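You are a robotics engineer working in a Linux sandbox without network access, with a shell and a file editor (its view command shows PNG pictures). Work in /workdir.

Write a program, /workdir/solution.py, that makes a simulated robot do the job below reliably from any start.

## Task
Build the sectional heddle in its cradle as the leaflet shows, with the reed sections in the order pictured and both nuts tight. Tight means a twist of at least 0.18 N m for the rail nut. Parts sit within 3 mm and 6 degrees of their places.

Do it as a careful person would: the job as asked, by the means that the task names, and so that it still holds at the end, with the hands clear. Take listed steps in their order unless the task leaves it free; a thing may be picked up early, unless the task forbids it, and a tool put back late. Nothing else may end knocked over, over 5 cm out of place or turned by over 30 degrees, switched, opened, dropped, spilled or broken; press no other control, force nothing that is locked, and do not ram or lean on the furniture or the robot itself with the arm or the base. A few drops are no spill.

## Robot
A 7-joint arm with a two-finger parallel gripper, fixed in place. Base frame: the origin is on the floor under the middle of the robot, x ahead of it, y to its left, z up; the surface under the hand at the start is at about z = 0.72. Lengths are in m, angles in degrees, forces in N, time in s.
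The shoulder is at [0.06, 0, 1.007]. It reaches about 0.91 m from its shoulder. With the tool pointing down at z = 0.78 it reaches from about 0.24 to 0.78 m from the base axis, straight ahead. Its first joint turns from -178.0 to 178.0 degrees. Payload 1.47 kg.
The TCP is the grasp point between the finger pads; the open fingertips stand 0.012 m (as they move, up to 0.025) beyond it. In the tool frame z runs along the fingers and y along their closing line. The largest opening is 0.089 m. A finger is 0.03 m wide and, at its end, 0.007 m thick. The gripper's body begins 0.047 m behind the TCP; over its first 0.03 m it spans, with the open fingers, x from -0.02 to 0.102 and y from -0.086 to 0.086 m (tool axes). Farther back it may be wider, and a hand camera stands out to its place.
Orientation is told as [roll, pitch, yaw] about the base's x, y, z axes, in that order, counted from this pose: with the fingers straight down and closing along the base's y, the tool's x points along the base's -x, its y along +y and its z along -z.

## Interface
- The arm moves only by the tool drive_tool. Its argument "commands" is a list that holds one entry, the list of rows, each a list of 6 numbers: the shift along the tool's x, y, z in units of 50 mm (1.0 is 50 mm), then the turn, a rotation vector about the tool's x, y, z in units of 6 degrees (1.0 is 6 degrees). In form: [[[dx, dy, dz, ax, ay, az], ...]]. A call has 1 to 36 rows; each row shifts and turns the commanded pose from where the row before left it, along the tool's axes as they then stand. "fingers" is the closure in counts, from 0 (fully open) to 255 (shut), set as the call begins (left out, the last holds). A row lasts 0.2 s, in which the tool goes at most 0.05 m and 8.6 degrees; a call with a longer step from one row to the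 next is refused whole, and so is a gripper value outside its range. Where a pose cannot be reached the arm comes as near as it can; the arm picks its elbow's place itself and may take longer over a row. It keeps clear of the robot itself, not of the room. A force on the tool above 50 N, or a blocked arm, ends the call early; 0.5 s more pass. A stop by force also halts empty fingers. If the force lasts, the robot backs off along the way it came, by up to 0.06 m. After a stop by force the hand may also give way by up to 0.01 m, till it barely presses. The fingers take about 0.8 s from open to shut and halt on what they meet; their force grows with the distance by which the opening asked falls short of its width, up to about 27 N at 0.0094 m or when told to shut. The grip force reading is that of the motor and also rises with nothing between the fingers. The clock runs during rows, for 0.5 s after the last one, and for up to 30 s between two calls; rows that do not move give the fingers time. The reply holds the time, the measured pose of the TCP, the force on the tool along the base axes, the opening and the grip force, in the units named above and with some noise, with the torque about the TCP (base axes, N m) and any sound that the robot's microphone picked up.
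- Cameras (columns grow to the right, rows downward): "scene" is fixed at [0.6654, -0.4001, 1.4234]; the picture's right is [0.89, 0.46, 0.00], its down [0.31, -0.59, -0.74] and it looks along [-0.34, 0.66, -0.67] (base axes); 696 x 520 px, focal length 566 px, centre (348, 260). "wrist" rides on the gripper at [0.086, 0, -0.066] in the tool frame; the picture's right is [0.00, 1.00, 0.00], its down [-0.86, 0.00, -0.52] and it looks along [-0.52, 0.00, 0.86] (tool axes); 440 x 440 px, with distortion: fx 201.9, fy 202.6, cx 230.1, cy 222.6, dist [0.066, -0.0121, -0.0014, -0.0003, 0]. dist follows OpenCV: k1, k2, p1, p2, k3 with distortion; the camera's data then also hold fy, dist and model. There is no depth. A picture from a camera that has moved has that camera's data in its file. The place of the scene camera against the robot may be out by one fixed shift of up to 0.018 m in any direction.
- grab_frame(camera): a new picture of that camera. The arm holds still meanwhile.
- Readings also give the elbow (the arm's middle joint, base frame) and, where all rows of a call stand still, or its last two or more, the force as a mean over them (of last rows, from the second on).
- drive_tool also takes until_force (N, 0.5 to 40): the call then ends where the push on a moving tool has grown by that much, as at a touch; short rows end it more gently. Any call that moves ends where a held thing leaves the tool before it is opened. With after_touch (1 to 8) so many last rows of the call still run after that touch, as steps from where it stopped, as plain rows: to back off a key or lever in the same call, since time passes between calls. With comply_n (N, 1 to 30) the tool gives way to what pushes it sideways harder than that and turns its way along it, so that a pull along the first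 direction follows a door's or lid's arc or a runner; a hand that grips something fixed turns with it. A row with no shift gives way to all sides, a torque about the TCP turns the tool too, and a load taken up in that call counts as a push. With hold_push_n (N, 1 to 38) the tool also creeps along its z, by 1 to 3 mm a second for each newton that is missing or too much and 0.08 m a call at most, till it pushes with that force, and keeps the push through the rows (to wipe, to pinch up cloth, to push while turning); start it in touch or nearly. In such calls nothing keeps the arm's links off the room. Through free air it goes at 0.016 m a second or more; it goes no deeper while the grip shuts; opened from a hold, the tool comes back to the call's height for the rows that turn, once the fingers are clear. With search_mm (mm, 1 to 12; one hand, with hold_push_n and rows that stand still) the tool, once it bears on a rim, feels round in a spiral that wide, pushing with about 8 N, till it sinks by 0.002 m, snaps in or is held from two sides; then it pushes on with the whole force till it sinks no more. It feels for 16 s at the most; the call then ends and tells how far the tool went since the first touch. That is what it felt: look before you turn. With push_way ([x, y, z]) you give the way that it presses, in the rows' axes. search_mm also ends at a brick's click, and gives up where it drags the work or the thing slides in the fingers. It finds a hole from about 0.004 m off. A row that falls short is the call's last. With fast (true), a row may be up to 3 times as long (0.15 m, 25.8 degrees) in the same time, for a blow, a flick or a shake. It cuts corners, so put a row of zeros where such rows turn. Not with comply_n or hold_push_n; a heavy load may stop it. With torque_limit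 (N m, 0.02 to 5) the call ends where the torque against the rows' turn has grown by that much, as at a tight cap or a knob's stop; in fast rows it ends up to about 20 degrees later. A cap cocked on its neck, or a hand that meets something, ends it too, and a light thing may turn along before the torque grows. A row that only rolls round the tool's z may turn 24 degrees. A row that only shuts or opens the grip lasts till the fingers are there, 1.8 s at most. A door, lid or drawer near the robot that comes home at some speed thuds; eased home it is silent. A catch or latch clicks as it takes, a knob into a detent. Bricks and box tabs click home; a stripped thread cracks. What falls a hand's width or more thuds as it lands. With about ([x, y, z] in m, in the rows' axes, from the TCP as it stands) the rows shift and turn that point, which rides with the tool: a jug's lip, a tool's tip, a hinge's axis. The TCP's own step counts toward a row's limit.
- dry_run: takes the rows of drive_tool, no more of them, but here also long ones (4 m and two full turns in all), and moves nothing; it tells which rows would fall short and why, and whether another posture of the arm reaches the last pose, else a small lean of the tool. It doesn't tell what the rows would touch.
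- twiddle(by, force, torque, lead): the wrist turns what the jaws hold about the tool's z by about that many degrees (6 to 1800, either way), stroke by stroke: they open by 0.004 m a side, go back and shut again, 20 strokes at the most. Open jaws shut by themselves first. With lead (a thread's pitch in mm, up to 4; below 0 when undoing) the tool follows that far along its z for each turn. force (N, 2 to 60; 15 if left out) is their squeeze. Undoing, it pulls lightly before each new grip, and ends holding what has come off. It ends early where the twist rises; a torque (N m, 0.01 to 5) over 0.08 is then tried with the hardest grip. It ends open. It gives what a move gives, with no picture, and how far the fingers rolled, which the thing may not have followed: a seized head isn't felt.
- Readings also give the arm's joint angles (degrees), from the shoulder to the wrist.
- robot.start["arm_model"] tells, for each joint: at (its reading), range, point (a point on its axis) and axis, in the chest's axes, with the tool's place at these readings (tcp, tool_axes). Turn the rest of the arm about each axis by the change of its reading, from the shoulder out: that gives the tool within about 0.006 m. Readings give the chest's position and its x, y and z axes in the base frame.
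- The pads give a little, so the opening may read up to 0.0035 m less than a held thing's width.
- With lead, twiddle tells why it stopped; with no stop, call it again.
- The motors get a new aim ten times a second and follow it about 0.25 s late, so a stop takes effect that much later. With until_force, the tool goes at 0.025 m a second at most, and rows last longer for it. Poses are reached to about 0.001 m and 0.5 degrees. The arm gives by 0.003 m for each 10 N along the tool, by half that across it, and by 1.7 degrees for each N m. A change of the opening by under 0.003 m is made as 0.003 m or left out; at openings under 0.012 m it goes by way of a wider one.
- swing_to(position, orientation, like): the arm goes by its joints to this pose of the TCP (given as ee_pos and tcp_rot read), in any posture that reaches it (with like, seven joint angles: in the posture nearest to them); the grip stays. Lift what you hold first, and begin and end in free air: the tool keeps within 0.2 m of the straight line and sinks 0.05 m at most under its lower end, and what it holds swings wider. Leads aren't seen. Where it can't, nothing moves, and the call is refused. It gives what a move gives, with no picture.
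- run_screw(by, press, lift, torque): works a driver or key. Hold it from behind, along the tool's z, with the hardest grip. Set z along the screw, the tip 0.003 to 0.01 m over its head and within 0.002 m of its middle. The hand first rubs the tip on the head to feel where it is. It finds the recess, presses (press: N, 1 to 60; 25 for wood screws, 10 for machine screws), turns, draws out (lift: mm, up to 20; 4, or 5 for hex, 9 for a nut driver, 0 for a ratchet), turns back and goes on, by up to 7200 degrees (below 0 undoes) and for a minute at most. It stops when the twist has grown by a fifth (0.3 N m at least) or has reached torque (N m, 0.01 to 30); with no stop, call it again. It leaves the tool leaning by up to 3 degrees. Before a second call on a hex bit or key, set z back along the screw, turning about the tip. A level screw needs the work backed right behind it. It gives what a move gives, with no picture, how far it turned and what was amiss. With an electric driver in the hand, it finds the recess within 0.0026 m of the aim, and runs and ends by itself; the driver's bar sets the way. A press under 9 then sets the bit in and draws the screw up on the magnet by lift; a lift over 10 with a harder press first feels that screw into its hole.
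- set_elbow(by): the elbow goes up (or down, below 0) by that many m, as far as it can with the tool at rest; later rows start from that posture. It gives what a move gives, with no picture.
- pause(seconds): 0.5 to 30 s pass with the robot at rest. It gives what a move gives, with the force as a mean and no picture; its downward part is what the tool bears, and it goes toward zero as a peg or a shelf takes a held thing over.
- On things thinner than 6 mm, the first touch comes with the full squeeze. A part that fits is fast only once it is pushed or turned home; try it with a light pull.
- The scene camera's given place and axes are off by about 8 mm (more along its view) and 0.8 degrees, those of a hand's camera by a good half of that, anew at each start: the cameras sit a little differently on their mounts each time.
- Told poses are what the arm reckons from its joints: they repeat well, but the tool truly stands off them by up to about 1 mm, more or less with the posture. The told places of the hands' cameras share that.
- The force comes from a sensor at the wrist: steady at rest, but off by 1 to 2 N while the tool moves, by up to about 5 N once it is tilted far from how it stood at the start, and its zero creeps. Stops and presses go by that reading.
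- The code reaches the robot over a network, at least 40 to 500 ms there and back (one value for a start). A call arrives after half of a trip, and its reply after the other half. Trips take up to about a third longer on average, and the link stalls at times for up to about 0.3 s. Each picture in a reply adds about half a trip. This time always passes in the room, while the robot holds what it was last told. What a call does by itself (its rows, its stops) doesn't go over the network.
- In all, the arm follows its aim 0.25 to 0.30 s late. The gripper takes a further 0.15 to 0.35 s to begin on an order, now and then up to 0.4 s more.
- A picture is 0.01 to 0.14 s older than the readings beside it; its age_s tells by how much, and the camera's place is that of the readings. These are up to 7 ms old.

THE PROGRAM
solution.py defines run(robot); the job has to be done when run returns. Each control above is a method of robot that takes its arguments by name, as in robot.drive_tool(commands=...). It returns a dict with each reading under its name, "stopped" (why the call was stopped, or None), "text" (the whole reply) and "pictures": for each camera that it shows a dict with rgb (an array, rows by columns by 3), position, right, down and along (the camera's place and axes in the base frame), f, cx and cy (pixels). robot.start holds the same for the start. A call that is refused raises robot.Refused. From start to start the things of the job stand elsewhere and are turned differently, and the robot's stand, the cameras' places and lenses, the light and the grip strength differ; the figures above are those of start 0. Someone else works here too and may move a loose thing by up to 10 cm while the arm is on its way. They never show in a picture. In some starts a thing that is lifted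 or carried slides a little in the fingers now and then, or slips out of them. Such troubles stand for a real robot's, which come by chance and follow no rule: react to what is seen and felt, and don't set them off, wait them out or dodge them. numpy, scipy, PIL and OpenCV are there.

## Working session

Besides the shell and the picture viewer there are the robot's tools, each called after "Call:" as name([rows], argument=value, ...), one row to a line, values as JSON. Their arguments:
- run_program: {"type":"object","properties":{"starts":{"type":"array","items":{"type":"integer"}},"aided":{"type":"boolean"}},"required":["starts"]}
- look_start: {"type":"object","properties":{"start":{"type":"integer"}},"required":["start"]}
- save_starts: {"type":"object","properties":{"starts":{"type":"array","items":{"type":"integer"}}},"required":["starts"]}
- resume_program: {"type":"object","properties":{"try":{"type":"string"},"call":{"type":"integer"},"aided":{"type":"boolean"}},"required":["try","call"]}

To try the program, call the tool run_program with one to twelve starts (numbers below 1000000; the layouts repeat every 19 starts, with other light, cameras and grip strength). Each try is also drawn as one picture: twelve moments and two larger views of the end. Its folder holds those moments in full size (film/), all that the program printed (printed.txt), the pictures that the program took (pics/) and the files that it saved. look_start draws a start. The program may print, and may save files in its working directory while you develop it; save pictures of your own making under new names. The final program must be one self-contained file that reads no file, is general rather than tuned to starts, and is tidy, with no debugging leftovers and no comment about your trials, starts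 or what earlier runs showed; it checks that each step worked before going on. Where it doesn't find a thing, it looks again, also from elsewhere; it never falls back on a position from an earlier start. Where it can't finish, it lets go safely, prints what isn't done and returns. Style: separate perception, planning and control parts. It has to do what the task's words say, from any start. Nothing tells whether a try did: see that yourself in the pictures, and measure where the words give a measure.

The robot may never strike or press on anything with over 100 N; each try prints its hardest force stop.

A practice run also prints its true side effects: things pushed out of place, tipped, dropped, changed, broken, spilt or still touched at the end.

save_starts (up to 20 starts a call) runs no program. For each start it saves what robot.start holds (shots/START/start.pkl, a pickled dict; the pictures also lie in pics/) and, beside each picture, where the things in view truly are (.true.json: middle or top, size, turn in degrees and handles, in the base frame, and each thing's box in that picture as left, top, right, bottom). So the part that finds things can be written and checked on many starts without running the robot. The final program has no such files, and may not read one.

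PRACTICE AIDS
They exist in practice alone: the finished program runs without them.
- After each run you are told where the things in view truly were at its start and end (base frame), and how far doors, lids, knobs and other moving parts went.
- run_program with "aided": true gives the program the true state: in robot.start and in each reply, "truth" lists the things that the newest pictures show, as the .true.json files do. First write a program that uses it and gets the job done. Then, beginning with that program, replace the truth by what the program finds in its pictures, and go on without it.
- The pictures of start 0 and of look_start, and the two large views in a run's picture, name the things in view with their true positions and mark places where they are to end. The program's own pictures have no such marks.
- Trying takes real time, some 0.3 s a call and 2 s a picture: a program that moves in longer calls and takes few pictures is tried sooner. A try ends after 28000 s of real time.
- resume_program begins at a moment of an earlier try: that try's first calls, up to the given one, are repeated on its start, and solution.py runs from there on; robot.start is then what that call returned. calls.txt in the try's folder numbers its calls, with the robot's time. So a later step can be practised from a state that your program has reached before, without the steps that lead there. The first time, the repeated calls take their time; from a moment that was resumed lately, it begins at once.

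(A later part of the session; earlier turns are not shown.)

```bash
cd /workdir && cat src/c_vision.py; sed -n 228,345p src/e_plan.py
```

```text
# ======================================================================================
# Perception: pictures, edge search and edge fit
# ======================================================================================

class Camera:
    """Holds how a camera truly sits, relative to its told pose."""

    def __init__(self, on_hand):
        self.on_hand, self.error = on_hand, np.eye(4)


class View:
    """One picture, with the poses of its camera and of the hand."""

    def __init__(self, picture, camera, gap, tool=None):
        self.rgb, self.camera = np.asarray(picture["rgb"], np.uint8), camera
        axes = np.array([picture["right"], picture["down"], picture["along"]]).T
        self.told = frame(Rotation.from_matrix(axes).as_matrix(), picture["position"])
        self.tool = self.told @ inv(CAMERA_ON_TOOL) if camera.on_hand else tool
        self.focal = np.array([picture["f"], picture.get("fy", picture["f"])])
        self.centre = np.array([picture["cx"], picture["cy"]]) - 0.5
        self.lens = np.array(picture.get("dist", np.zeros(5)), float)
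        self.size = np.array(self.rgb.shape[1::-1])
        self.hand = finger_solids(gap) + (HAND_BODY[:1] if camera.on_hand else HAND_BODY + [HAND_CAMERA])
        lab = cv2.cvtColor(self.rgb.astype(np.float32) / 255, cv2.COLOR_RGB2Lab)
        self.lab = cv2.GaussianBlur(lab, (0, 0), 0.6)

    @property
    def pose(self):
        return self.told @ self.camera.error

    def pixels(self, points):
        """Where points given in the camera's own frame fall in the picture."""
        flat = np.clip(points[..., :2] / np.maximum(points[..., 2:], 1e-4), -1.45, 1.45)
        x, y = flat[..., 0], flat[..., 1]
        k1, k2, p1, p2, k3 = self.lens.tolist()
        r2 = x * x + y * y
        gain = 1 + r2 * (k1 + r2 * (k2 + r2 * k3))
        bent = np.stack([x * gain + 2 * p1 * x * y + p2 * (r2 + 2 * x * x),
                         y * gain + 2 * p2 * x * y + p1 * (r2 + 2 * y * y)], -1)
        return bent * self.focal + self.centre

    def project(self, points):
        return self.pixels(moved(inv(self.pose), points))

    def rays(self, pixels):
        matrix = np.array([[self.focal[0], 0, self.centre[0]], [0, self.focal[1], self.centre[1]], [0, 0, 1]])
        flat = cv2.undistortPointsIter(np.array(pixels, float)[:, None], matrix, self.lens, None, None, (3, 20, 1e-9))
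        return unit(np.c_[flat[:, 0], np.ones(len(flat))])

    def inside(self, pixels, border=4):
        return ((pixels >= border) & (pixels <= self.size - 1 - border)).all(-1)

    def edges(self):
        field = edge_field(self.lab, 2).astype(np.complex64)
        return np.dstack([field.real, field.imag])

    def edge_match(self, pixels, normals):
        """From 0 to 1, how clearly edges with these normals run through the pixels."""
        found, doubled = sample(self.edges, pixels), (normals @ [1, 1j]) ** 2
        return np.maximum(found[..., 0] * doubled.real + found[..., 1] * doubled.imag, 0)

    def open_area(self):
        """A picture that is 1 where the hand does not block the view."""
        mask = np.ones(self.rgb.shape[:2], np.uint8)
        for solid in self.hand:
            points = moved(inv(self.pose) @ self.tool, solid.skin(15 * MM))
            points = points[points[:, 2] > 5 * MM]
            if len(points) > 2:
                cv2.fillConvexPoly(mask, cv2.convexHull(self.pixels(points).round().astype(np.int32)), 0)
        return cv2.erode(mask, np.ones((9, 9), np.uint8))

    def hidden(self, points, parts, own=None):
        """Which of the points (base frame) lie behind the hand or one of the parts."""
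        bodies = [(self.tool, self.hand, 0.7 * MM)]
        bodies += [(part.pose_in(self), part.shape.solids, -0.1 * MM if part is own else 0.5 * MM) for part in parts]
        hidden = np.zeros(len(points), bool)
        for pose, solids, margin in bodies:
            local, eye = moved(inv(pose), points), moved(inv(pose), self.pose[:3, 3])
            sight = unit(local - eye)
            for solid in solids:
                reach = solid.middle - eye
                near = ~hidden & (reach @ reach - (sight @ reach) ** 2 < (solid.radius + 2 * MM) ** 2)
                if near.any():
                    hidden[near] = solid.hides(local[near], eye, margin)
        return hidden


def sample(image, pixels):
    pixels = np.asarray(pixels, np.float32)
    return cv2.remap(image, pixels[..., 0], pixels[..., 1], cv2.INTER_LINEAR, borderMode=cv2.BORDER_REPLICATE)


def edge_field(lab, floor):
    """Edge strength (0 to 1) as the size of a complex number whose angle is twice that of the edge's normal."""
    slope = cv2.Sobel(lab, cv2.CV_32F, 1, 0, scale=1 / 8) + 1j * cv2.Sobel(lab, cv2.CV_32F, 0, 1, scale=1 / 8)
    return (slope ** 2).sum(2) / ((np.abs(slope) ** 2).sum(2) + floor ** 2)


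def balanced(tangents, weights):
    """Weights that add up to 1 and keep a part's long edges from drowning out its short ones."""
    ways = np.abs(tangents).argmax(1)
    weights = weights / np.sqrt(np.bincount(ways, weights)[ways] + 5)
    return weights / weights.sum()


def draw_by(weights, count):
    """Evenly spread indices, each as often as its weight asks."""
    return np.searchsorted(np.cumsum(weights), (np.arange(count) + 0.5) / count * weights.sum())


class TableMap:
    """Edges that several views agree on, in level planes over a stretch of the table."""

    def __init__(self, views, origin, half_size, cell=2 * MM):
        self.views, self.origin, self.cell = views, origin, cell
        self.xs, self.ys = np.meshgrid(*[np.arange(-half, half, cell) for half in half_size])
        self.padded = [fft.next_fast_len(n + int(0.2 / cell)) for n in self.xs.shape]
        self.masks, self.spectra = [view.open_area() for view in views], {}

    def _spectrum(self, z):
        if z not in self.spectra:
            total, weights = 0, 0.5 if len(self.views) > 1 else 1e-3
            points = np.dstack([self.xs, self.ys, np.full(self.xs.shape, z)])
            for view, mask in zip(self.views, self.masks):
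                pixels = view.pixels(moved(inv(view.pose) @ self.origin, points))
                du, dv = np.gradient(pixels, axis=1), np.gradient(pixels, axis=0)
                detail = np.abs(du[..., 0] * dv[..., 1] - du[..., 1] * dv[..., 0]) / np.maximum(
                    np.maximum(norm(du, axis=2), norm(dv, axis=2)), 1e-6)
                weight = np.minimum(detail / self.cell * 2 * MM, 1.2) ** 2 * view.inside(pixels) * sample(mask, pixels)
                total, weights = total + weight * edge_field(sample(view.lab, pixels), 2.5), weights + weight
            self.spectra[z] = fft.fft2((total / weights).astype(np.complex64), self.padded)
        return self.spectra[z]

    def search(self, shape, base=0.0, count=6):
        """The likeliest poses of a part that stands at this height over the table, the best first."""
        points, tangents = shape.points[shape.telling], shape.tangents[shape.telling]
        spots = (points[:, 0] + 1j * points[:, 1]) / self.cell
        normals = -(tangents[:, 0] + 1j * tangents[:, 1]) ** 2 * balanced(tangents, np.ones(len(points)))
        levels = (points[:, 2] + base).round(4)
        yaws = [0.0] if shape.is_round else np.linspace(0, np.pi, int(np.pi * np.abs(spots).max() / 1.2), False)
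        best, best_yaw = np.full(self.xs.shape, -1.0), np.zeros(self.xs.shape)
        for yaw in yaws:
            spin, product = np.exp(1j * yaw), 0
            for z in np.unique(levels):
                at, pattern = spots[levels == z] * spin, np.zeros(self.padded, np.complex64)
                np.add.at(pattern, (at.imag.round().astype(int), at.real.round().astype(int)),
                          normals[levels == z] * spin ** 2)
                product = product + self._spectrum(z) * np.conj(fft.fft2(pattern))
            score = fft.ifft2(product).real[:best.shape[0], :best.shape[1]]
            best_yaw[score > best] = yaw
            best = np.maximum(best, score)
        found = []
        for _ in range(count):
            i = np.unravel_index(best.argmax(), best.shape)
            found.append(self.origin @ upright(self.xs[i], self.ys[i], base, best_yaw[i]))
            best[np.hypot(self.xs - self.xs[i], self.ys - self.ys[i]) < 15 * MM] = -1
        return found


def tints(lab):
    """Lab's a and b relative to the brightness, which light and shade hardly change."""
    return 100 * lab[..., 1:] / (lab[..., :1] + 16)


def likeness(tint, wanted):
    return np.exp(-0.5 * (((tint - np.array(wanted)) / (6, 11)) ** 2).sum(-1))


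class SpaceMap:
    """Edges and colours that several views agree on, in the free space over the table."""

    CELL, SIZE, LEVELS = 3 * MM, (48, 150, 347), 11
    WAYS = np.array([way[:3, 0] for way in dome(22 * DEG) if way[2, 0] > 0 or way[1, 0] >= 0], np.float32)

    def __init__(self, views, origin, parts, wanted):
        """Gives each cell marks from 0 to 4: for an edge along each of the ways, and for each wanted tint."""
        self.origin = origin @ shift(-0.52, -0.24, 0)
        layers = [(view.open_area(), edge_field(cv2.GaussianBlur(view.lab, (0, 0), 1), 2).astype(np.complex64),
                   np.dstack([likeness(tints(view.lab), tint) for tint in wanted.values()]).astype(np.float32))
                  for view in views]
        self.room = self._room(parts)
        marks = np.zeros((len(self.WAYS) + len(wanted), len(self.room)), np.uint8)
        for cells in np.split(np.arange(len(self.room)), self.SIZE[0]):
            cells = cells[self.room[cells] > 2 * MM]
            marks[:, cells] = np.clip(self._agreement(self._places(cells), views, layers), 0, 4).T
        for row in marks:
            row[:] = ndimage.maximum_filter(row.reshape(self.SIZE), 2).ravel()
        self.edges, self.colours = marks[:len(self.WAYS)], dict(zip(wanted, marks[len(self.WAYS):]))

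    def _places(self, cells):
        return np.transpose(np.unravel_index(cells, self.SIZE)[::-1]).astype(np.float32) * self.CELL

    def _room(self, parts):
        """How far each cell is from the parts, where it is near one; below 0 inside."""
        room = np.ones(np.prod(self.SIZE), np.float32)
        numbers = np.arange(len(room), dtype=np.int32).reshape(self.SIZE)
        for part in parts:
            pose = inv(self.origin) @ part.pose
            for solid in part.shape.solids:
                corners = np.maximum(moved(pose, solid.corners)[:, ::-1] / self.CELL, 3).astype(int)
                near = numbers[tuple(map(slice, corners.min(0) - 3, corners.max(0) + 4))].ravel()
                room[near] = np.minimum(room[near], solid.clearance(moved(inv(pose), self._places(near))))
        return room

    def bears(self, part, slack=5 * MM):
        """Whether a part could rest as it is: its centroid must be about over what it touches."""
        pose = inv(self.origin) @ part.pose
        points, centroid = moved(pose, part.shape.cloud), moved(pose, part.shape.centroid)
        room = self.room[np.ravel_multi_index((points[:, ::-1].T / self.CELL).round().astype(int), self.SIZE, "clip")]
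        touching = points[np.minimum(room, points[:, 2]) < slack, :2].astype(np.float32)
        overhang = 3 * slack if part.shape in RAILS else slack
        return len(touching) > 0 and cv2.pointPolygonTest(cv2.convexHull(touching), centroid[:2], True) > -overhang

    def _agreement(self, places, views, layers):
        """How well the views agree at each place, on each way of an edge and on each tint."""
        i, j = np.triu_indices(3)
        weights, tensor = np.full((len(places), 1), 0.7), np.zeros((len(places), 6))
        colours = np.zeros((len(places), layers[0][2].shape[2]))
        for view, (mask, field, alike) in zip(views, layers):
            to_camera = (inv(view.pose) @ self.origin).astype(np.float32)
            points = moved(to_camera, places)
            near = np.flatnonzero((np.abs(points[:, :2]).max(1) < 1.1 * points[:, 2]) & (norm(points, axis=1) < 0.45))
            points, pixels = points[near], view.pixels(points[near])
            u, v = np.clip(pixels.round(), 0, view.size - 1).astype(np.int16).T
            weight = (view.inside(pixels) * mask[v, u] * np.minimum(0.22 / norm(points, axis=1), 1) ** 2)[:, None]
            flat = (points[:, :1] + 1j * points[:, 1:2]) / points[:, 2:]
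            across = to_camera[0, :3] + 1j * to_camera[1, :3] - flat * to_camera[2, :3]
            across /= np.sqrt(1 + abs(flat) ** 2 / 2)
            tensor[near] -= (weight * field[v, u, None].conj() * across[:, i] * across[:, j]).real
            colours[near] += weight * alike[v, u]
            weights[near] += weight
        return np.c_[9 * tensor @ (np.where(i == j, 1, 2) * self.WAYS[:, i] * self.WAYS[:, j]).T, 8 * colours] / weights

    def search(self, shape, attitudes, count, name=None):
        """The likeliest poses of a part that rests on or just over the table in one of these attitudes, and
        only a few for each spot. Without the part's name its colour does not count."""
        sides = [shape.edges_from(eye) for eye in np.eye(3)[:2]]
        points, tangents = (np.vstack([side[k] for side in sides]) for k in (0, 1))
        chosen = draw_by(balanced(tangents, np.ones(len(points))), 43)
        points, tangents = np.vstack([points[chosen], shape.core(20)]), tangents[chosen]
        strides = np.array([1, self.SIZE[2], self.SIZE[1] * self.SIZE[2]])
        length = self.LEVELS * strides[2]
        best, which, starts = np.zeros(length, np.uint8), np.zeros(length, int), []
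        for number, attitude in enumerate(attitudes):
            starts.append(shift(*-moved(attitude, points).min(0)) @ attitude)
            cells = (moved(starts[-1], points) / self.CELL + 0.5).astype(int)
            cells[:, 2] = np.minimum(cells[:, 2], self.SIZE[0] - self.LEVELS - 2)
            layers = [self.edges[way] for way in np.abs(tangents @ attitude[:3, :3].T @ self.WAYS.T).argmax(1)]
            score = np.zeros(length, np.uint8)
            for first, layer in zip(cells @ strides, layers + (20 * [self.colours[name]] if name else [])):
                score += layer[first:first + length]
            better = np.flatnonzero(score > best)
            best[better], which[better] = score[better], number
        found, middles = [], np.zeros((0, 3))
        for cell in np.argsort(~best, kind="stable")[:20000]:
            pose = self.origin @ shift(*self._places(cell) - self.CELL / 2) @ starts[which[cell]]
            apart = norm(middles - moved(pose, shape.middle), axis=1)
            if (apart > 7 * MM).all() and (apart < 50 * MM).sum() < 4:
                found, middles = found + [pose], np.vstack([middles, moved(pose, shape.middle)])
            if len(found) == count:
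                break
        return found


class Outline:
    """The edge points of one part that one view should show."""

    def __init__(self, part, view, parts):
        self.part, self.view = part, view
< truncated lines 272-294 >
...pose, self.points + 1e-4 * self.tangents)) - pixels) / 1e-4
        return pixels, unit(along) @ [[0, 1], [-1, 0]], norm(along, axis=1)

    def measure(self, reach):
        """For each point: how many pixels off the nearest good edge lies, and its contrast (0 for none)."""
        pixels, normals, _ = self.drawn()
        steps = np.arange(-np.ceil(4 * reach + 3), np.ceil(4 * reach + 3) + 1) / 2
        across = pixels[:, None] + steps[None, :, None] * normals[:, None]
        along = (normals @ [[0, -1], [1, 0]])[:, None]
        before, middle, after = (sample(self.view.lab, across + k * along) for k in (-1, 0, 1))
        profile = (before + middle + after) / 3
        slope = norm(profile[:, 2:] - profile[:, :-2], axis=2)
        askew = norm(after - before, axis=2)[:, 2:-2] / 2
        left, peak, right = slope[:, :-2], slope[:, 1:-1], slope[:, 2:]
        offsets = steps[2:-2] + 0.25 * (right - left) / np.maximum(2 * peak - left - right, 1e-6)
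        real = (peak > left) & (peak >= right) & (peak > 1.2) & (askew < 0.7 * peak)
        merit = real * peak / (peak + 6) * np.exp(-0.5 * np.minimum((offsets / reach) ** 2, 50))
        pick = np.arange(len(pixels)), merit.argmax(1)
        return np.where(real[pick], offsets[pick], 0), peak[pick] * real[pick]

    def slopes(self):
        """How the points move along their normals with the part's pose, and with the camera's."""
        pose = self.in_camera()
        points = moved(pose, self.points)
        pixels, normals, _ = self.drawn()
        by_camera = np.stack([((self.view.pixels(points + step) - pixels) * normals).sum(1)
                              for step in np.eye(3) * 1e-5], 1) / 1e-5
        by_part = by_camera @ pose[:3, :3]
        return np.c_[by_part, np.cross(self.points, by_part)], -np.c_[by_camera, np.cross(points, by_camera)]


def outlines(part, views, parts):
    return [outline for outline in (Outline(part, view, parts) for view in views) if len(outline.points) > 3]


def support(part, views, parts):
    """The share of a part's outline that the pictures bear out; 0 if too little of it is in sight."""
    seen = outlines(part, views, parts)
    if sum(outline.weights.sum() for outline in seen) < 10:
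        return 0.0
    offsets, contrast = np.hstack([outline.measure(1.0) for outline in seen])
    weights = balanced(np.vstack([o.tangents for o in seen]), np.concatenate([o.weights for o in seen]))
    return weights @ ((np.abs(offsets) < 1.0) & (contrast > 2))


def fit(leeway, views, parts, reaches=(3, 2, 1.5, 1, 1, 0.8), also=()):
    """Moves parts and cameras till the outlines lie on the pictures' edges.

    leeway maps each part or camera that may move to the spread allowed in its six freedoms: in level axes
    for a part, or in the tool's while it is held. The parts in also are matched but stay put."""
    free = list(leeway)
    slot = {thing: slice(6 * k, 6 * k + 6) for k, thing in enumerate(free)}
    stiffness = np.zeros((6 * len(free), 6 * len(free)))
    for thing in free:
        axes = np.eye(4)
        if isinstance(thing, Part):
            axes = thing.pose if thing.held else inv(levelled(thing.pose)) @ thing.pose
        root = np.kron(np.eye(2), axes[:3, :3]) / leeway[thing][:, None]
        stiffness[slot[thing], slot[thing]] = root.T @ root
    travelled = np.zeros(6 * len(free))
    for number, reach in enumerate(reaches):
        if number % 3 == 0:
            seen = [o for part in [*free, *also] if isinstance(part, Part) for o in outlines(part, views, parts)]
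        normal, pull = stiffness.copy(), -stiffness @ travelled
        for outline in seen:
            offsets, contrast = outline.measure(reach)
            weights = outline.weights * contrast / (contrast + 4) / (1 + (offsets / (0.5 * reach)) ** 2) ** 2 / 0.5 ** 2
            slopes = np.zeros((len(offsets), len(travelled)))
            for thing, slope in zip((outline.part, outline.view.camera), outline.slopes()):
                if thing in slot:
                    slopes[:, slot[thing]] = slope
            normal += slopes.T @ (weights[:, None] * slopes)
            pull += slopes.T @ (weights * offsets)
        step = np.linalg.solve(normal, pull)
        travelled += step
        for thing in free:
            if isinstance(thing, Part):
                thing.pose = thing.pose @ twist(step[slot[thing]])
            else:
                thing.error = thing.error @ twist(step[slot[thing]])


def shake(part, views, parts):
    """Tries random poses in a shrinking range, which gets a rough pose past the wrong edges."""
    random, pivot, tries = np.random.default_rng(0), part.shape.middle, 600
    levers = np.array([norm(np.delete(part.shape.cloud - pivot, k, 1), axis=1).max() for k in range(3)])
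    spread = np.r_[np.full(3, 2.5 * MM), 4 * MM / levers * (1, 1, 1e-6 if part.shape.is_round else 1)]
    for scale in 0.75 ** np.arange(7):
        steps = random.normal(size=(tries, 6)) * spread * scale * (np.arange(tries) > 0)[:, None]
        spins, scores = Rotation.from_rotvec(steps[:, 3:]).as_matrix(), np.zeros(tries)
        shifts = steps[:, :3] + pivot - spins @ pivot
        seen = outlines(part, views, parts)
        if not seen:
            return
        weights = balanced(np.vstack([o.tangents for o in seen]), np.concatenate([o.weights for o in seen]))
        shares = np.bincount(draw_by(weights, 400), minlength=len(weights))
        for outline, share in zip(seen, np.split(shares, np.cumsum([len(o.points) for o in seen]))):
            if share.any():
                points = outline.points[share > 0] @ spins.transpose(0, 2, 1) + shifts[:, None]
                pixels = outline.view.pixels(moved(outline.in_camera(), points).astype(np.float32))
                scores += outline.view.edge_match(pixels, outline.drawn()[1][share > 0]) @ share[share > 0]
        part.pose = part.pose @ frame(spins[scores.argmax()], shifts[scores.argmax()])
    fit({part: spread / 2}, views, parts, reaches=(1.5, 1, 1))


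def spreads(x, y, z, roll, pitch, yaw):
    """Six spreads from millimetres and degrees."""
    return np.array([x * MM, y * MM, z * MM, roll * DEG, pitch * DEG, yaw * DEG])


CAMERA_LEEWAY = spreads(10, 10, 20, 1, 1, 1)


def match_features(views):
    """For pairs of views: the two views and the rays, in each camera's frame, to features that both show."""
    sift, matcher, features = cv2.SIFT_create(contrastThreshold=0.02), cv2.BFMatcher(), []
    for view in views:
        keys, codes = sift.detectAndCompute(cv2.cvtColor(view.rgb, cv2.COLOR_RGB2GRAY),
                                            cv2.erode(view.open_area(), np.ones((31, 31), np.uint8)))
        if len(keys) > 10:
            features.append((view, view.rays(np.array([key.pt for key in keys]) - 0.25), codes))
    matches = []
    for (a, rays_a, codes_a), (b, rays_b, codes_b) in itertools.combinations(features, 2):
        good = [m for m, rival in matcher.knnMatch(codes_a, codes_b, k=2) if m.distance < 0.75 * rival.distance]
        if good and distance(a.told, b.told) > 30 * MM:
            matches.append((a, b, rays_a[[m.queryIdx for m in good]], rays_b[[m.trainIdx for m in good]]))
    return matches


def calibrate(camera, matches):
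    """Finds how the hand's camera sits from how features move between views."""
    def misses(vector):
        error, rows = twist(vector), [vector / CAMERA_LEEWAY * 0.3]
        for a, b, rays_a, rays_b in matches:
            motion = inv(a.told @ error) @ b.told @ error
            turned, base = rays_b @ motion[:3, :3].T, unit(motion[:3, 3])
            plane_a, plane_b = np.cross(base, rays_a), np.cross(base, turned)
            rows.append(a.focal[0] * (plane_a * turned).sum(1) / np.sqrt((plane_a ** 2 + plane_b ** 2).sum(1)))
        return np.concatenate(rows)

    vector = np.zeros(6)
    for scale in (3, 1, 0.4):
        vector = least_squares(misses, vector, loss="cauchy", f_scale=scale, x_scale=0.01).x
    camera.error = twist(vector)


def triangulate(matches):
    """The places (base frame) of the matched features whose rays meet."""
    points = [np.zeros((0, 3))]
    for a, b, rays_a, rays_b in matches:
        rays_a, rays_b = rays_a @ a.pose[:3, :3].T, rays_b @ b.pose[:3, :3].T
        base, normals = (b.pose - a.pose)[:3, 3], np.cross(rays_a, rays_b)
        ranges = (np.cross(base, rays_b) * normals).sum(1) / np.maximum((normals ** 2).sum(1), 1e-9)
        good = (norm(normals, axis=1) > 0.12) & (np.abs(unit(normals) @ base) < 1.5 * MM) & (ranges > 0)
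        points.append((a.pose[:3, 3] + ranges[:, None] * rays_a)[good])
    return np.vstack(points)



def top_grip(x, z, width, depth, yaw, tilt=0.0, cost=0.0):
    return Grip(shift(z=z) @ turn("z", yaw) @ shift(x), width, depth, tilt, cost + abs(tilt) / (5 * DEG) + (tilt < 0))


@functools.lru_cache(maxsize=None)
def grips_for(shape):
    """Grips from the part's top, the cheapest first."""
    ends, around = (0, np.pi), np.arange(24) * 15 * DEG
    tilts = np.array([0, 8, 14, -10, 20, 26, 32, -20]) * DEG
    if shape is REED:
        grips = [top_grip(0, 93 * MM, REED_THICKNESS, 11 * MM, yaw, tilt) for yaw in ends for tilt in tilts]
    elif shape is STUDDED_RAIL:
        grips = [top_grip(x * MM, z * MM, RAIL_WIDTH, depth * MM, yaw, 0, abs(x) / 10 + cost)
                 for yaw in ends for x in (0, -20, 20, -40, 40, -60, 60)
                 for z, depth, cost in ((16, 10, 0), (20, 6, 8))]
    elif shape is GROOVED_RAIL:
        grips = [top_grip(-x * MM, z * MM, RAIL_WIDTH, depth * MM, yaw, 0, cost + more)
                 for yaw in ends for x, cost in ((62, 0), (80, 2), (30, 4), (0, 4))
                 for z, depth, more in ((12, 8, 0), (17, 5, 8))]
    elif shape is POST:
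        grips = [top_grip(0, 64 * MM, 2 * POST_RADIUS, 12 * MM, yaw, tilt) for yaw in around for tilt in tilts]
    else:
        ways = [(0, tilt) for tilt in tilts] + list(itertools.product((-8, 8), tilts[:4]))
        grips = [top_grip(x * MM, 7.5 * MM + FINGER_WIDTH / 2 * np.sin(abs(tilt)), 2 * NUT_RADIUS, 5.5 * MM,
                          yaw, tilt, abs(x) / 3)
                 for yaw in around for x, tilt in ways]
    return sorted(grips, key=lambda grip: grip.cost)


STRAIGHT_NUT_GRIPS = [grip for grip in grips_for(NUT) if not grip.cost]
ON_SIDE = turn("y", -np.pi / 2)
ON_FACE = turn("z", -np.pi / 2) @ ON_SIDE
END_TO_END = ON_SIDE @ turn("z", np.pi / 2)


def low_grips(place, width, reach, cost=0.0):
    """Grips on a lying part, for which the fingertips' lowest corner goes this far under the place."""
    grips, half, tilts = [], FINGER_WIDTH / 2, np.array([-32, -20, -10, 0, 12, 24, 36, 45, 52, 58]) * DEG
    for yaw, tilt, slack in block((0, np.pi), tilts, (14 * MM, 6 * MM)):
        aside = reach * np.sin(tilt) - half * np.clip(tilt / (35 * DEG), -1, 1)
        depth = (reach - half * abs(np.sin(tilt)) - aside * np.sin(tilt)) / np.cos(tilt)
        grips.append(Grip(place @ turn("z", yaw), width, depth, tilt, cost + 2 * (slack < 10 * MM), aside, slack))
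    return grips


@functools.lru_cache(maxsize=None)
def fallen_grips_for(shape):
    """Grips on a part that has fallen over, the cheapest first. The table's columns: where along the part,
    how it lies, the width, the reach (all in millimetres) and the cost."""
    if shape is GROOVED_RAIL:
        return [RollingGrip(quarters, yaw, x * MM) for x in (0, -40, 40, -80, 80, -130, 130)
                for quarters in (1, 2, 3) for yaw in (0, np.pi)]
    rolls = [(turn("z", angle * DEG) @ ON_SIDE, abs(angle) / 8) for angle in (0, -16, 16, -32, 32)]
    table = {REED: [(93, ON_FACE, 44, 2.5, 0), (54, ON_FACE, 42, 2.5, 2), (19, ON_FACE, 44, 2.5, 3),
                    (93, ON_SIDE, 8, 0, 0), (54, ON_SIDE, 4, 0, 2), (15, ON_SIDE, 8, 0, 3)],
             POST: [(z, lying, 18, 7 - cost, cost + (z == 39)) for z in (14, 39, 64) for lying, cost in rolls]
             + [(39, END_TO_END, 78, 7, 3)],
             NUT: [(7.5, ON_SIDE, 26, 9, 2), (6, END_TO_END, 12, 6, 3)]
             + [(7.5, turn("z", k * 30 * DEG) @ turn("x", np.pi), 26, 3, 0) for k in range(6)]}
    grips = [grip for z, lying, width, reach, cost in table.get(shape, [])
             for grip in low_grips(shift(z=z * MM) @ lying, width * MM, reach * MM, cost)]
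    if shape is NUT:
        rim, ways = shift(z=7.5 * MM) @ ON_SIDE, [(-32, 4.5, 0), (36, 3.5, 0), (45, 3, -1.5), (54, 3, -3)]
        grips += [Grip(rim @ turn("z", yaw), 2 * NUT_RADIUS, depth * MM, tilt * DEG, aside=aside * MM)
                  for yaw in (0, np.pi) for tilt, depth, aside in ways]
    return sorted((grip for grip in grips if grip.clears(shape)), key=lambda grip: grip.cost)


PRESSES = sorted((Grip(turn("z", k * np.pi / 4), 0, 0, tilt * DEG, abs(tilt) / 10, -np.sign(tilt) * FINGER_WIDTH / 2, 0)
                  for k in range(8) for tilt in (0, 15, -15, 30, 45)), key=lambda press: press.cost)


def way_in(tool):
    """The direction from which open fingers come: from as nearly above as their pads allow."""
    return unit(np.eye(3)[2] - tool[2, 1] * tool[:3, 1])


class Plan:
    """How a part gets to its seat: the grip, its turn on the seat and the side from which it comes down."""

    def __init__(self, part, grip, seat, turned, aside):
        self.part, self.grip, self.seat, self.turned, self.aside = part, grip, seat, turned, aside

    def tool_at(self, offset=np.eye(4)):
        """The tool's pose that puts the held part at this offset from its seat."""
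        return self.seat.pose @ offset @ self.turned @ inv(self.part.pose)

    def offset_at(self, tool):
        return inv(self.seat.pose) @ tool @ self.part.pose @ inv(self.turned)


class Drag:
    """How shut fingertips that press on a part take it along: their pose on the part, and their way."""

    def __init__(self, part, tool, way):
        self.part, self.tool, self.way = part, tool, way
        self.opening, self.cloud = 0.0, hand_cloud(0.0)


class Fork:
    """How open fingers that lean along the toppled studded rail stand it up: they keep a spot of a stud
    between them while the rail rolls on its edge. Their poses are in the rail's frame."""

    opening, depth, edge, most_roll = 20 * MM, 22 * MM, shift(0, -11 * MM, 2 * MM), 55 * DEG

    def __init__(self, part, spot, forward, along, flip):
        roll = np.arctan2(part.pose[2, 1], part.pose[2, 2])
        way, self.part, self.tools = -(turn("x", -roll - forward) @ turn("y", along))[:3, 2], part, []
        for angle in np.linspace(0, roll, 13):
            pose = self.edge @ turn("x", -angle) @ inv(self.edge)
            across = flip * unit(np.cross(way, pose[:3, 2]))
            tool = frame(np.c_[np.cross(across, way), across, way], moved(pose, spot))
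            self.tools.append(tool @ shift(z=self.depth - fingertip(self.opening)))
        self.tools.append(pose @ shift(0, -45 * MM, 2 * MM) @ inv(pose) @ self.tools[-1])
        self.tool, self.cloud = self.tools[0], hand_cloud(self.opening)
        self.cost = -spot[2] / (20 * MM) - abs(along) / (3 * DEG)
```

```bash
cd /workdir && cp -r src src_v9 && cp solution.py dev/final_v9.py && md5sum solution.py && df -h . | tail -1 && free -m
```

```text
148233f8ac164dcd3e537ae0871ab743  solution.py
/dev/vda        252G   17G   65G  21% /
               total        used        free      shared  buff/cache   available
Mem:            3984         351        3477          13         412        3633
Swap:              0           0           0
```

Call:
run_program(starts=[126,127,128,129,130,131,132,133,134,135])

```text
start 126: the program ran to its end; ended at 1218 s after 506 calls; force stops 0; side effects: none; picture: runs/044_start126/film.png
truly, at the start (base frame, m): studded rail middle [0.542, -0.012, 0.789], turned -94.0 degrees; blue reed section middle [0.475, 0.235, 0.775], turned -90.0 degrees; white reed section middle [0.55, -0.295, 0.775], turned -90.0 degrees; yellow reed section middle [0.325, 0.235, 0.775], turned -90.0 degrees; yellow reed section middle [0.4, -0.295, 0.775], turned -90.0 degrees; white reed section middle [0.55, 0.235, 0.775], turned -90.0 degrees; blue reed section middle [0.325, -0.295, 0.775], turned -90.0 degrees; end post middle [0.49, 0.34, 0.759], turned -90.0 degrees; end post middle [0.49, -0.4, 0.759], turned -90.0 degrees; grooved rail middle [0.373, -0.069, 0.731], turned -91.0 degrees; rail nut middle [0.306, 0.141, 0.726], turned 170.0 degrees; rail nut middle [0.321, -0.386, 0.726], turned -120.0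 degrees; red reed section middle [0.4, 0.235, 0.775], turned -90.0 degrees; heddle cradle middle [0.46, -0.03, 0.73], turned -90.0 degrees; sectional heddle leaflet middle [0.704, -0.03, 0.853], turned -90.0 degrees
truly, at the end (base frame, m): studded rail middle [0.46, -0.029, 0.797], turned -90.0 degrees; blue reed section middle [0.46, 0.086, 0.791], turned -90.0 degrees; white reed section middle [0.46, -0.098, 0.791], turned -90.0 degrees; yellow reed section middle [0.46, -0.006, 0.791], turned -90.0 degrees; yellow reed section middle [0.46, -0.052, 0.791], turned -90.0 degrees; white reed section middle [0.46, 0.04, 0.791], turned -90.0 degrees; blue reed section middle [0.46, -0.144, 0.791], turned -90.0 degrees; end post middle [0.46, 0.125, 0.793], turned -90.0 degrees; end post middle [0.459, -0.183, 0.793], turned 54.0 degrees; grooved rail middle [0.459, -0.029, 0.843], turned 90.0 degrees; rail nut middle [0.46, 0.125, 0.86], turned 131.0 degrees; rail nut middle [0.46, -0.183, 0.86], turned -128.0 degrees; heddle cradle middle [0.46, -0.03, 0.73], turned -90.0 degrees; red reed section middle [0.4, 0.235, 0.775], turned -90.0 degrees; red reed section middle [0.475, -0.295, 0.775], turned -90.0 degrees; sectional heddle leaflet middle [0.704, -0.03, 0.853], turned -90.0 degrees
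Setback: the part is not in the fingers.
Setback: the part is not in the fingers.
The heddle is built and tight.

start 127: the program ran to its end; ended at 1121 s after 440 calls; force stops 0; side effects: none; picture: runs/044_start127/film.png
truly, at the start (base frame, m): studded rail middle [0.424, 0.521, 0.789], turned -46.0 degrees; blue reed section middle [0.205, 0.608, 0.775], turned -45.0 degrees; white reed section middle [0.633, 0.287, 0.775], turned -45.0 degrees; yellow reed section middle [0.099, 0.502, 0.775], turned -45.0 degrees; yellow reed section middle [0.527, 0.181, 0.775], turned -45.0 degrees; white reed section middle [0.258, 0.661, 0.775], turned -45.0 degrees; blue reed section middle [0.474, 0.127, 0.775], turned -45.0 degrees; end post middle [0.141, 0.693, 0.759], turned -45.0 degrees; end post middle [0.665, 0.17, 0.759], turned -45.0 degrees; grooved rail middle [0.299, 0.324, 0.731], turned -34.0 degrees; rail nut middle [0.162, 0.738, 0.726], turned -8.0 degrees; rail nut middle [0.583, 0.026, 0.726], turned -22.0 degrees; red reed section middle [0.58, 0.234, 0.775], turned -45.0 degrees; heddle cradle middle [0.382, 0.41, 0.73], turned -45.0 degrees; sectional heddle leaflet middle [0.554, 0.583, 0.853], turned -45.0 degrees
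truly, at the end (base frame, m): studded rail middle [0.382, 0.41, 0.797], turned -45.0 degrees; blue reed section middle [0.301, 0.491, 0.791], turned -45.0 degrees; white reed section middle [0.431, 0.361, 0.791], turned -45.0 degrees; yellow reed section middle [0.366, 0.426, 0.791], turned -45.0 degrees; yellow reed section middle [0.398, 0.394, 0.791], turned -45.0 degrees; white reed section middle [0.333, 0.459, 0.791], turned -45.0 degrees; blue reed section middle [0.463, 0.328, 0.791], turned -45.0 degrees; end post middle [0.274, 0.519, 0.793], turned -44.0 degrees; end post middle [0.49, 0.3, 0.793], turned -46.0 degrees; grooved rail middle [0.383, 0.409, 0.843], turned -45.0 degrees; rail nut middle [0.273, 0.519, 0.86], turned 74.0 degrees; rail nut middle [0.491, 0.301, 0.86], turned -19.0 degrees; heddle cradle middle [0.382, 0.41, 0.73], turned -45.0 degrees; red reed section middle [0.152, 0.555, 0.775], turned -45.0 degrees; red reed section middle [0.58, 0.234, 0.775], turned -45.0 degrees; sectional heddle leaflet middle [0.554, 0.583, 0.853], turned -45.0 degrees
Setback: the fingers met something on the way to the grooved rail.
The heddle is built and tight.

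start 128: the program ran to its end; ended at 953 s after 396 calls; force stops 0; side effects: none; picture: runs/044_start128/film.png
truly, at the start (base frame, m): studded rail middle [0.45, 0.414, 0.789], turned -44.0 degrees; blue reed section middle [0.205, 0.537, 0.775], turned -45.0 degrees; white reed section middle [0.633, 0.216, 0.775], turned -45.0 degrees; yellow reed section middle [0.099, 0.431, 0.775], turned -45.0 degrees; yellow reed section middle [0.527, 0.11, 0.775], turned -45.0 degrees; white reed section middle [0.258, 0.591, 0.775], turned -45.0 degrees; blue reed section middle [0.474, 0.057, 0.775], turned -45.0 degrees; end post middle [0.141, 0.622, 0.759], turned -45.0 degrees; end post middle [0.665, 0.099, 0.759], turned -45.0 degrees; grooved rail middle [0.293, 0.277, 0.731], turned 141.0 degrees; rail nut middle [0.084, 0.594, 0.726], turned -88.0 degrees; rail nut middle [0.601, 0.077, 0.726], turned 149.0 degrees; red reed section middle [0.152, 0.484, 0.775], turned -45.0 degrees; heddle cradle middle [0.382, 0.34, 0.73], turned -45.0 degrees; sectional heddle leaflet middle [0.554, 0.512, 0.853], turned -45.0 degrees; red reed section middle [0.58, 0.163, 0.775], turned -45.0 degrees
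truly, at the end (base frame, m): studded rail middle [0.382, 0.34, 0.797], turned -45.0 degrees; blue reed section middle [0.3, 0.421, 0.791], turned -45.0 degrees; white reed section middle [0.43, 0.291, 0.791], turned -45.0 degrees; yellow reed section middle [0.365, 0.356, 0.791], turned -45.0 degrees; yellow reed section middle [0.397, 0.323, 0.791], turned -45.0 degrees; white reed section middle [0.333, 0.389, 0.791], turned -45.0 degrees; blue reed section middle [0.463, 0.258, 0.791], turned 135.0 degrees; end post middle [0.273, 0.449, 0.793], turned -45.0 degrees; end post middle [0.49, 0.23, 0.793], turned -44.0 degrees; grooved rail middle [0.382, 0.339, 0.843], turned 135.0 degrees; rail nut middle [0.273, 0.449, 0.86], turned -94.0 degrees; rail nut middle [0.49, 0.231, 0.86], turned 135.0 degrees; heddle cradle middle [0.382, 0.34, 0.73], turned -45.0 degrees; red reed section middle [0.152, 0.484, 0.775], turned -45.0 degrees; red reed section middle [0.58, 0.163, 0.775], turned -45.0 degrees; sectional heddle leaflet middle [0.554, 0.512, 0.853], turned -45.0 degrees
The heddle is built and tight.

start 129: the program ran to its end; ended at 942 s after 383 calls; force stops 0; side effects: none; picture: runs/044_start129/film.png
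truly, at the start (base frame, m): studded rail middle [0.5, 0.461, 0.789], turned -44.0 degrees; blue reed section middle [0.24, 0.644, 0.775], turned -45.0 degrees; white reed section middle [0.668, 0.322, 0.775], turned -45.0 degrees; yellow reed section middle [0.134, 0.537, 0.775], turned -45.0 degrees; yellow reed section middle [0.562, 0.216, 0.775], turned -45.0 degrees; white reed section middle [0.293, 0.697, 0.775], turned -45.0 degrees; blue reed section middle [0.509, 0.163, 0.775], turned -45.0 degrees; end post middle [0.176, 0.728, 0.759], turned -45.0 degrees; end post middle [0.7, 0.205, 0.759], turned -45.0 degrees; grooved rail middle [0.362, 0.377, 0.731], turned 135.0 degrees; rail nut middle [0.105, 0.664, 0.726], turned -77.0 degrees; rail nut middle [0.636, 0.055, 0.726], turned 115.0 degrees; red reed section middle [0.187, 0.591, 0.775], turned -45.0 degrees; heddle cradle middle [0.417, 0.446, 0.73], turned -45.0 degrees
truly, at the end (base frame, m): studded rail middle [0.417, 0.446, 0.797], turned -45.0 degrees; blue reed section middle [0.335, 0.528, 0.791], turned -45.0 degrees; white reed section middle [0.465, 0.397, 0.791], turned -45.0 degrees; yellow reed section middle [0.4, 0.463, 0.791], turned -45.0 degrees; yellow reed section middle [0.433, 0.43, 0.791], turned -45.0 degrees; white reed section middle [0.368, 0.495, 0.791], turned -45.0 degrees; blue reed section middle [0.498, 0.365, 0.791], turned -45.0 degrees; end post middle [0.308, 0.555, 0.793], turned -45.0 degrees; end post middle [0.525, 0.336, 0.793], turned -46.0 degrees; grooved rail middle [0.416, 0.445, 0.843], turned 135.0 degrees; rail nut middle [0.308, 0.555, 0.86], turned -87.0 degrees; rail nut middle [0.525, 0.337, 0.86], turned 119.0 degrees; heddle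 cradle middle [0.417, 0.446, 0.73], turned -45.0 degrees; red reed section middle [0.187, 0.591, 0.775], turned -45.0 degrees; red reed section middle [0.615, 0.269, 0.775], turned -45.0 degrees; sectional heddle leaflet middle [0.589, 0.618, 0.853], turned -45.0 degrees
The heddle is built and tight.

start 130: the program ran to its end; ended at 1845 s after 812 calls; force stops 0; side effects: sh nut0 on the floor; picture: runs/044_start130/film.png
truly, at the start (base frame, m): studded rail middle [0.542, 0.447, 0.789], turned -46.0 degrees; blue reed section middle [0.276, 0.608, 0.775], turned -45.0 degrees; white reed section middle [0.703, 0.287, 0.775], turned -45.0 degrees; yellow reed section middle [0.17, 0.502, 0.775], turned -45.0 degrees; yellow reed section middle [0.597, 0.181, 0.775], turned -45.0 degrees; white reed section middle [0.329, 0.661, 0.775], turned -45.0 degrees; blue reed section middle [0.544, 0.127, 0.775], turned -45.0 degrees; end post middle [0.212, 0.693, 0.759], turned -45.0 degrees; end post middle [0.735, 0.17, 0.759], turned -45.0 degrees; grooved rail middle [0.402, 0.303, 0.731], turned 128.0 degrees; rail nut middle [0.287, 0.737, 0.726], turned 24.0 degrees; rail nut middle [0.642, 0.056, 0.726], turned -114.0 degrees; red reed section middle [0.65, 0.234, 0.775], turned -45.0 degrees; heddle cradle middle [0.452, 0.41, 0.73], turned -45.0 degrees; sectional heddle leaflet middle [0.625, 0.583, 0.853], turned -45.0 degrees; red reed section middle [0.223, 0.555, 0.775], turned -45.0 degrees
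truly, at the end (base frame, m): studded rail middle [0.453, 0.41, 0.797], turned -45.0 degrees; blue reed section middle [0.371, 0.492, 0.791], turned -45.0 degrees; white reed section middle [0.501, 0.361, 0.791], turned -45.0 degrees; yellow reed section middle [0.436, 0.427, 0.791], turned -45.0 degrees; yellow reed section middle [0.469, 0.394, 0.791], turned -45.0 degrees; white reed section middle [0.404, 0.459, 0.791], turned -45.0 degrees; blue reed section middle [0.534, 0.329, 0.791], turned -45.0 degrees; end post middle [0.344, 0.52, 0.793], turned -45.0 degrees; end post middle [0.562, 0.302, 0.793], turned -53.0 degrees; grooved rail middle [0.453, 0.411, 0.843], turned 135.0 degrees; rail nut middle [0.344, 0.519, 0.86], turned -122.0 degrees; red reed section middle [0.223, 0.555, 0.775], turned -45.0 degrees; heddle cradle middle [0.452, 0.41, 0.73], turned -45.0 degrees; sectional heddle leaflet middle [0.625, 0.583, 0.853], turned -45.0 degrees
Setback: the part is not in the fingers.
Setback: not found: nut.
Setback: not found: nut.
Setback: not found: nut.
Setback: the fingers met something on the way to the grooved rail.
Setback: no way was found to bring the nut to its place.
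Setback: no way was found to bring the nut to its place.
Setback: no way was found to bring the nut to its place.
Setback: no way was found to bring the nut to its place.
Setback: no way was found to bring the nut to its place.
Setback: no way was found to bring the nut to its place.
Setback: no way was found to bring the nut to its place.
Setback: no way was found to bring the nut to its place.
Setback: no way was found to bring the nut to its place.
Setback: no way was found to bring the nut to its place.
Setback: no way was found to bring the nut to its place.
Not done: nut

start 131: the program ran to its end; ended at 903 s after 394 calls; force stops 0; side effects: none; picture: runs/044_start131/film.png
truly, at the start (base frame, m): studded rail middle [0.484, 0.453, 0.789], turned -47.0 degrees; blue reed section middle [0.205, 0.608, 0.775], turned -45.0 degrees; white reed section middle [0.633, 0.287, 0.775], turned -45.0 degrees; yellow reed section middle [0.099, 0.502, 0.775], turned -45.0 degrees; yellow reed section middle [0.527, 0.181, 0.775], turned -45.0 degrees; white reed section middle [0.258, 0.661, 0.775], turned -45.0 degrees; blue reed section middle [0.474, 0.127, 0.775], turned -45.0 degrees; end post middle [0.141, 0.693, 0.759], turned -45.0 degrees; end post middle [0.665, 0.17, 0.759], turned -45.0 degrees; grooved rail middle [0.301, 0.325, 0.731], turned -39.0 degrees; rail nut middle [0.054, 0.604, 0.726], turned -33.0 degrees; rail nut middle [0.622, 0.136, 0.726], turned -29.0 degrees; red reed section middle [0.58, 0.234, 0.775], turned -45.0 degrees; heddle cradle middle [0.382, 0.41, 0.73], turned -45.0 degrees
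truly, at the end (base frame, m): studded rail middle [0.381, 0.411, 0.797], turned -45.0 degrees; blue reed section middle [0.3, 0.492, 0.791], turned -45.0 degrees; white reed section middle [0.43, 0.362, 0.791], turned -45.0 degrees; yellow reed section middle [0.365, 0.427, 0.791], turned -45.0 degrees; yellow reed section middle [0.397, 0.395, 0.791], turned -45.0 degrees; white reed section middle [0.333, 0.46, 0.791], turned -45.0 degrees; blue reed section middle [0.462, 0.33, 0.791], turned -45.0 degrees; end post middle [0.273, 0.52, 0.793], turned -49.0 degrees; grooved rail middle [0.382, 0.411, 0.843], turned -45.0 degrees; rail nut middle [0.273, 0.52, 0.86], turned -41.0 degrees; rail nut middle [0.49, 0.302, 0.86], turned -39.0 degrees; heddle cradle middle [0.382, 0.41, 0.73], turned -45.0 degrees; red reed section middle [0.152, 0.555, 0.775], turned -45.0 degrees; red reed section middle [0.58, 0.234, 0.775], turned -45.0 degrees; sectional heddle leaflet middle [0.554, 0.583, 0.853], turned -45.0 degrees
The heddle is built and tight.

start 132: the program ran to its end; ended at 932 s after 401 calls; force stops 0; side effects: none; picture: runs/044_start132/film.png
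truly, at the start (base frame, m): studded rail middle [0.328, 0.534, 0.789], turned -45.0 degrees; blue reed section middle [0.099, 0.644, 0.775], turned -45.0 degrees; white reed section middle [0.527, 0.322, 0.775], turned -45.0 degrees; yellow reed section middle [-0.007, 0.537, 0.775], turned -45.0 degrees; yellow reed section middle [0.421, 0.216, 0.775], turned -45.0 degrees; white reed section middle [0.152, 0.697, 0.775], turned -45.0 degrees; blue reed section middle [0.368, 0.163, 0.775], turned -45.0 degrees; end post middle [0.035, 0.728, 0.759], turned -45.0 degrees; end post middle [0.559, 0.205, 0.759], turned -45.0 degrees; grooved rail middle [0.169, 0.374, 0.731], turned 125.0 degrees; rail nut middle [0.087, 0.561, 0.726], turned 42.0 degrees; rail nut middle [0.492, 0.065, 0.726], turned 175.0 degrees; red reed section middle [0.474, 0.269, 0.775], turned -45.0 degrees
truly, at the end (base frame, m): studded rail middle [0.275, 0.446, 0.797], turned -45.0 degrees; blue reed section middle [0.194, 0.527, 0.791], turned -45.0 degrees; white reed section middle [0.324, 0.397, 0.791], turned -45.0 degrees; yellow reed section middle [0.259, 0.462, 0.791], turned -45.0 degrees; yellow reed section middle [0.291, 0.43, 0.791], turned -45.0 degrees; white reed section middle [0.226, 0.495, 0.791], turned -45.0 degrees; blue reed section middle [0.356, 0.365, 0.791], turned -45.0 degrees; end post middle [0.166, 0.555, 0.793], turned -47.0 degrees; end post middle [0.384, 0.337, 0.793], turned -45.0 degrees; grooved rail middle [0.275, 0.446, 0.843], turned 135.0 degrees; rail nut middle [0.166, 0.555, 0.86], turned 48.0 degrees; rail nut middle [0.384, 0.337, 0.86], turned -180.0 degrees; heddle cradle middle [0.276, 0.446, 0.73], turned -45.0 degrees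; red reed section middle [0.046, 0.59, 0.775], turned -45.0 degrees; red reed section middle [0.474, 0.269, 0.775], turned -45.0 degrees; sectional heddle leaflet middle [0.438, 0.623, 0.853], turned -45.0 degrees
The heddle is built and tight.

start 133: the program ran to its end; ended at 1185 s after 494 calls; force stops 0; side effects: none; picture: runs/044_start133/film.png
truly, at the start (base frame, m): studded rail middle [0.453, 0.405, 0.789], turned -41.0 degrees; blue reed section middle [0.24, 0.502, 0.775], turned -45.0 degrees; white reed section middle [0.668, 0.181, 0.775], turned -45.0 degrees; yellow reed section middle [0.134, 0.396, 0.775], turned -45.0 degrees; yellow reed section middle [0.562, 0.074, 0.775], turned -45.0 degrees; white reed section middle [0.293, 0.555, 0.775], turned -45.0 degrees; blue reed section middle [0.509, 0.021, 0.775], turned -45.0 degrees; end post middle [0.177, 0.587, 0.759], turned -45.0 degrees; end post middle [0.7, 0.064, 0.759], turned -45.0 degrees; grooved rail middle [0.32, 0.211, 0.731], turned 146.0 degrees; rail nut middle [0.105, 0.529, 0.726], turned -154.0 degrees; rail nut middle [0.681, 0.023, 0.726], turned -113.0 degrees; red reed section middle [0.615, 0.128, 0.775], turned -45.0 degrees; heddle cradle middle [0.417, 0.304, 0.73], turned -45.0 degrees
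truly, at the end (base frame, m): studded rail middle [0.417, 0.304, 0.797], turned -45.0 degrees; blue reed section middle [0.336, 0.385, 0.791], turned -45.0 degrees; white reed section middle [0.466, 0.255, 0.791], turned -45.0 degrees; yellow reed section middle [0.401, 0.32, 0.791], turned -45.0 degrees; yellow reed section middle [0.434, 0.288, 0.791], turned 135.0 degrees; white reed section middle [0.369, 0.353, 0.791], turned -45.0 degrees; blue reed section middle [0.498, 0.222, 0.791], turned -45.0 degrees; end post middle [0.309, 0.413, 0.793], turned -44.0 degrees; end post middle [0.526, 0.195, 0.793], turned -45.0 degrees; grooved rail middle [0.418, 0.303, 0.843], turned 135.0 degrees; rail nut middle [0.309, 0.413, 0.86], turned -163.0 degrees; rail nut middle [0.526, 0.195, 0.86], turned -82.0 degrees; heddle cradle middle [0.417, 0.304, 0.73], turned -45.0 degrees; red reed section middle [0.187, 0.449, 0.775], turned -45.0 degrees; red reed section middle [0.615, 0.128, 0.775], turned -45.0 degrees; sectional heddle leaflet middle [0.577, 0.483, 0.853], turned -44.0 degrees
Setback: the part is not in the fingers.
Setback: the part is not in the fingers.
The heddle is built and tight.

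start 134: the program ran to its end; ended at 1360 s after 556 calls; force stops 0; side effects: none; picture: runs/044_start134/film.png
truly, at the start (base frame, m): studded rail middle [0.429, 0.56, 0.789], turned -39.0 degrees; blue reed section middle [0.205, 0.679, 0.775], turned -45.0 degrees; white reed section middle [0.633, 0.357, 0.775], turned -45.0 degrees; yellow reed section middle [0.099, 0.573, 0.775], turned -45.0 degrees; yellow reed section middle [0.527, 0.251, 0.775], turned -45.0 degrees; white reed section middle [0.258, 0.732, 0.775], turned -45.0 degrees; blue reed section middle [0.474, 0.198, 0.775], turned -45.0 degrees; end post middle [0.141, 0.764, 0.759], turned -45.0 degrees; end post middle [0.665, 0.24, 0.759], turned -45.0 degrees; grooved rail middle [0.324, 0.368, 0.731], turned 118.0 degrees; rail nut middle [0.056, 0.694, 0.726], turned -110.0 degrees; rail nut middle [0.589, 0.099, 0.726], turned -149.0 degrees; red reed section middle [0.152, 0.626, 0.775], turned -45.0 degrees; heddle cradle middle [0.382, 0.481, 0.73], turned -45.0 degrees; sectional heddle leaflet middle [0.554, 0.653, 0.853], turned -45.0 degrees
truly, at the end (base frame, m): studded rail middle [0.381, 0.481, 0.797], turned -45.0 degrees; blue reed section middle [0.3, 0.563, 0.791], turned -45.0 degrees; white reed section middle [0.43, 0.432, 0.791], turned -45.0 degrees; yellow reed section middle [0.365, 0.498, 0.791], turned -45.0 degrees; yellow reed section middle [0.398, 0.465, 0.791], turned -45.0 degrees; white reed section middle [0.333, 0.53, 0.791], turned -45.0 degrees; blue reed section middle [0.462, 0.4, 0.791], turned 134.0 degrees; end post middle [0.273, 0.591, 0.793], turned -7.0 degrees; end post middle [0.489, 0.372,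 0.793], turned -45.0 degrees; grooved rail middle [0.381, 0.482, 0.843], turned 134.0 degrees; rail nut middle [0.273, 0.59, 0.86], turned 135.0 degrees; rail nut middle [0.49, 0.372, 0.86], turned 133.0 degrees; heddle cradle middle [0.382, 0.481, 0.73], turned -45.0 degrees; red reed section middle [0.152, 0.626, 0.775], turned -45.0 degrees; red reed section middle [0.58, 0.304, 0.775], turned -45.0 degrees; sectional heddle leaflet middle [0.554, 0.653, 0.853], turned -45.0 degrees
Setback: the part is not in the fingers.
The heddle is built and tight.

start 135: the program ran to its end; ended at 962 s after 397 calls; force stops 0; side effects: none; picture: runs/044_start135/film.png
truly, at the start (base frame, m): studded rail middle [0.313, 0.535, 0.789], turned -42.0 degrees; blue reed section middle [0.099, 0.644, 0.775], turned -45.0 degrees; white reed section middle [0.527, 0.322, 0.775], turned -45.0 degrees; yellow reed section middle [-0.007, 0.537, 0.775], turned -45.0 degrees; yellow reed section middle [0.421, 0.216, 0.775], turned -45.0 degrees; white reed section middle [0.152, 0.697, 0.775], turned -45.0 degrees; blue reed section middle [0.368, 0.163, 0.775], turned -45.0 degrees; end post middle [0.035, 0.728, 0.759], turned -45.0 degrees; end post middle [0.559, 0.205, 0.759], turned -45.0 degrees; grooved rail middle [0.211, 0.322, 0.731], turned -46.0 degrees; rail nut middle [0.099, 0.778, 0.726], turned 93.0 degrees; rail nut middle [0.585, 0.159, 0.726], turned -112.0 degrees; red reed section middle [0.474, 0.269, 0.775], turned -45.0 degrees; heddle cradle middle [0.276, 0.446, 0.73], turned -45.0 degrees; sectional heddle leaflet middle [0.448, 0.618, 0.853], turned -45.0 degrees
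truly, at the end (base frame, m): studded rail middle [0.275, 0.446, 0.797], turned -45.0 degrees; blue reed section middle [0.194, 0.527, 0.791], turned -45.0 degrees; white reed section middle [0.324, 0.397, 0.791], turned -45.0 degrees; yellow reed section middle [0.259, 0.462, 0.791], turned -45.0 degrees; yellow reed section middle [0.292, 0.43, 0.791], turned -45.0 degrees; white reed section middle [0.227, 0.495, 0.791], turned -45.0 degrees; blue reed section middle [0.357, 0.364, 0.791], turned -45.0 degrees; end post middle [0.166, 0.555, 0.793], turned -45.0 degrees; end post middle [0.384, 0.337, 0.793], turned -45.0 degrees; grooved rail middle [0.275, 0.446, 0.843], turned -45.0 degrees; rail nut middle [0.166, 0.555, 0.86], turned -49.0 degrees; rail nut middle [0.384, 0.337, 0.86], turned -122.0 degrees; heddle cradle middle [0.276, 0.446, 0.73], turned -45.0 degrees; red reed section middle [0.046, 0.59, 0.775], turned -45.0 degrees; red reed section middle [0.474, 0.269, 0.775], turned -45.0 degrees; sectional heddle leaflet middle [0.448, 0.618, 0.853], turned -45.0 degrees
The heddle is built and tight.
```

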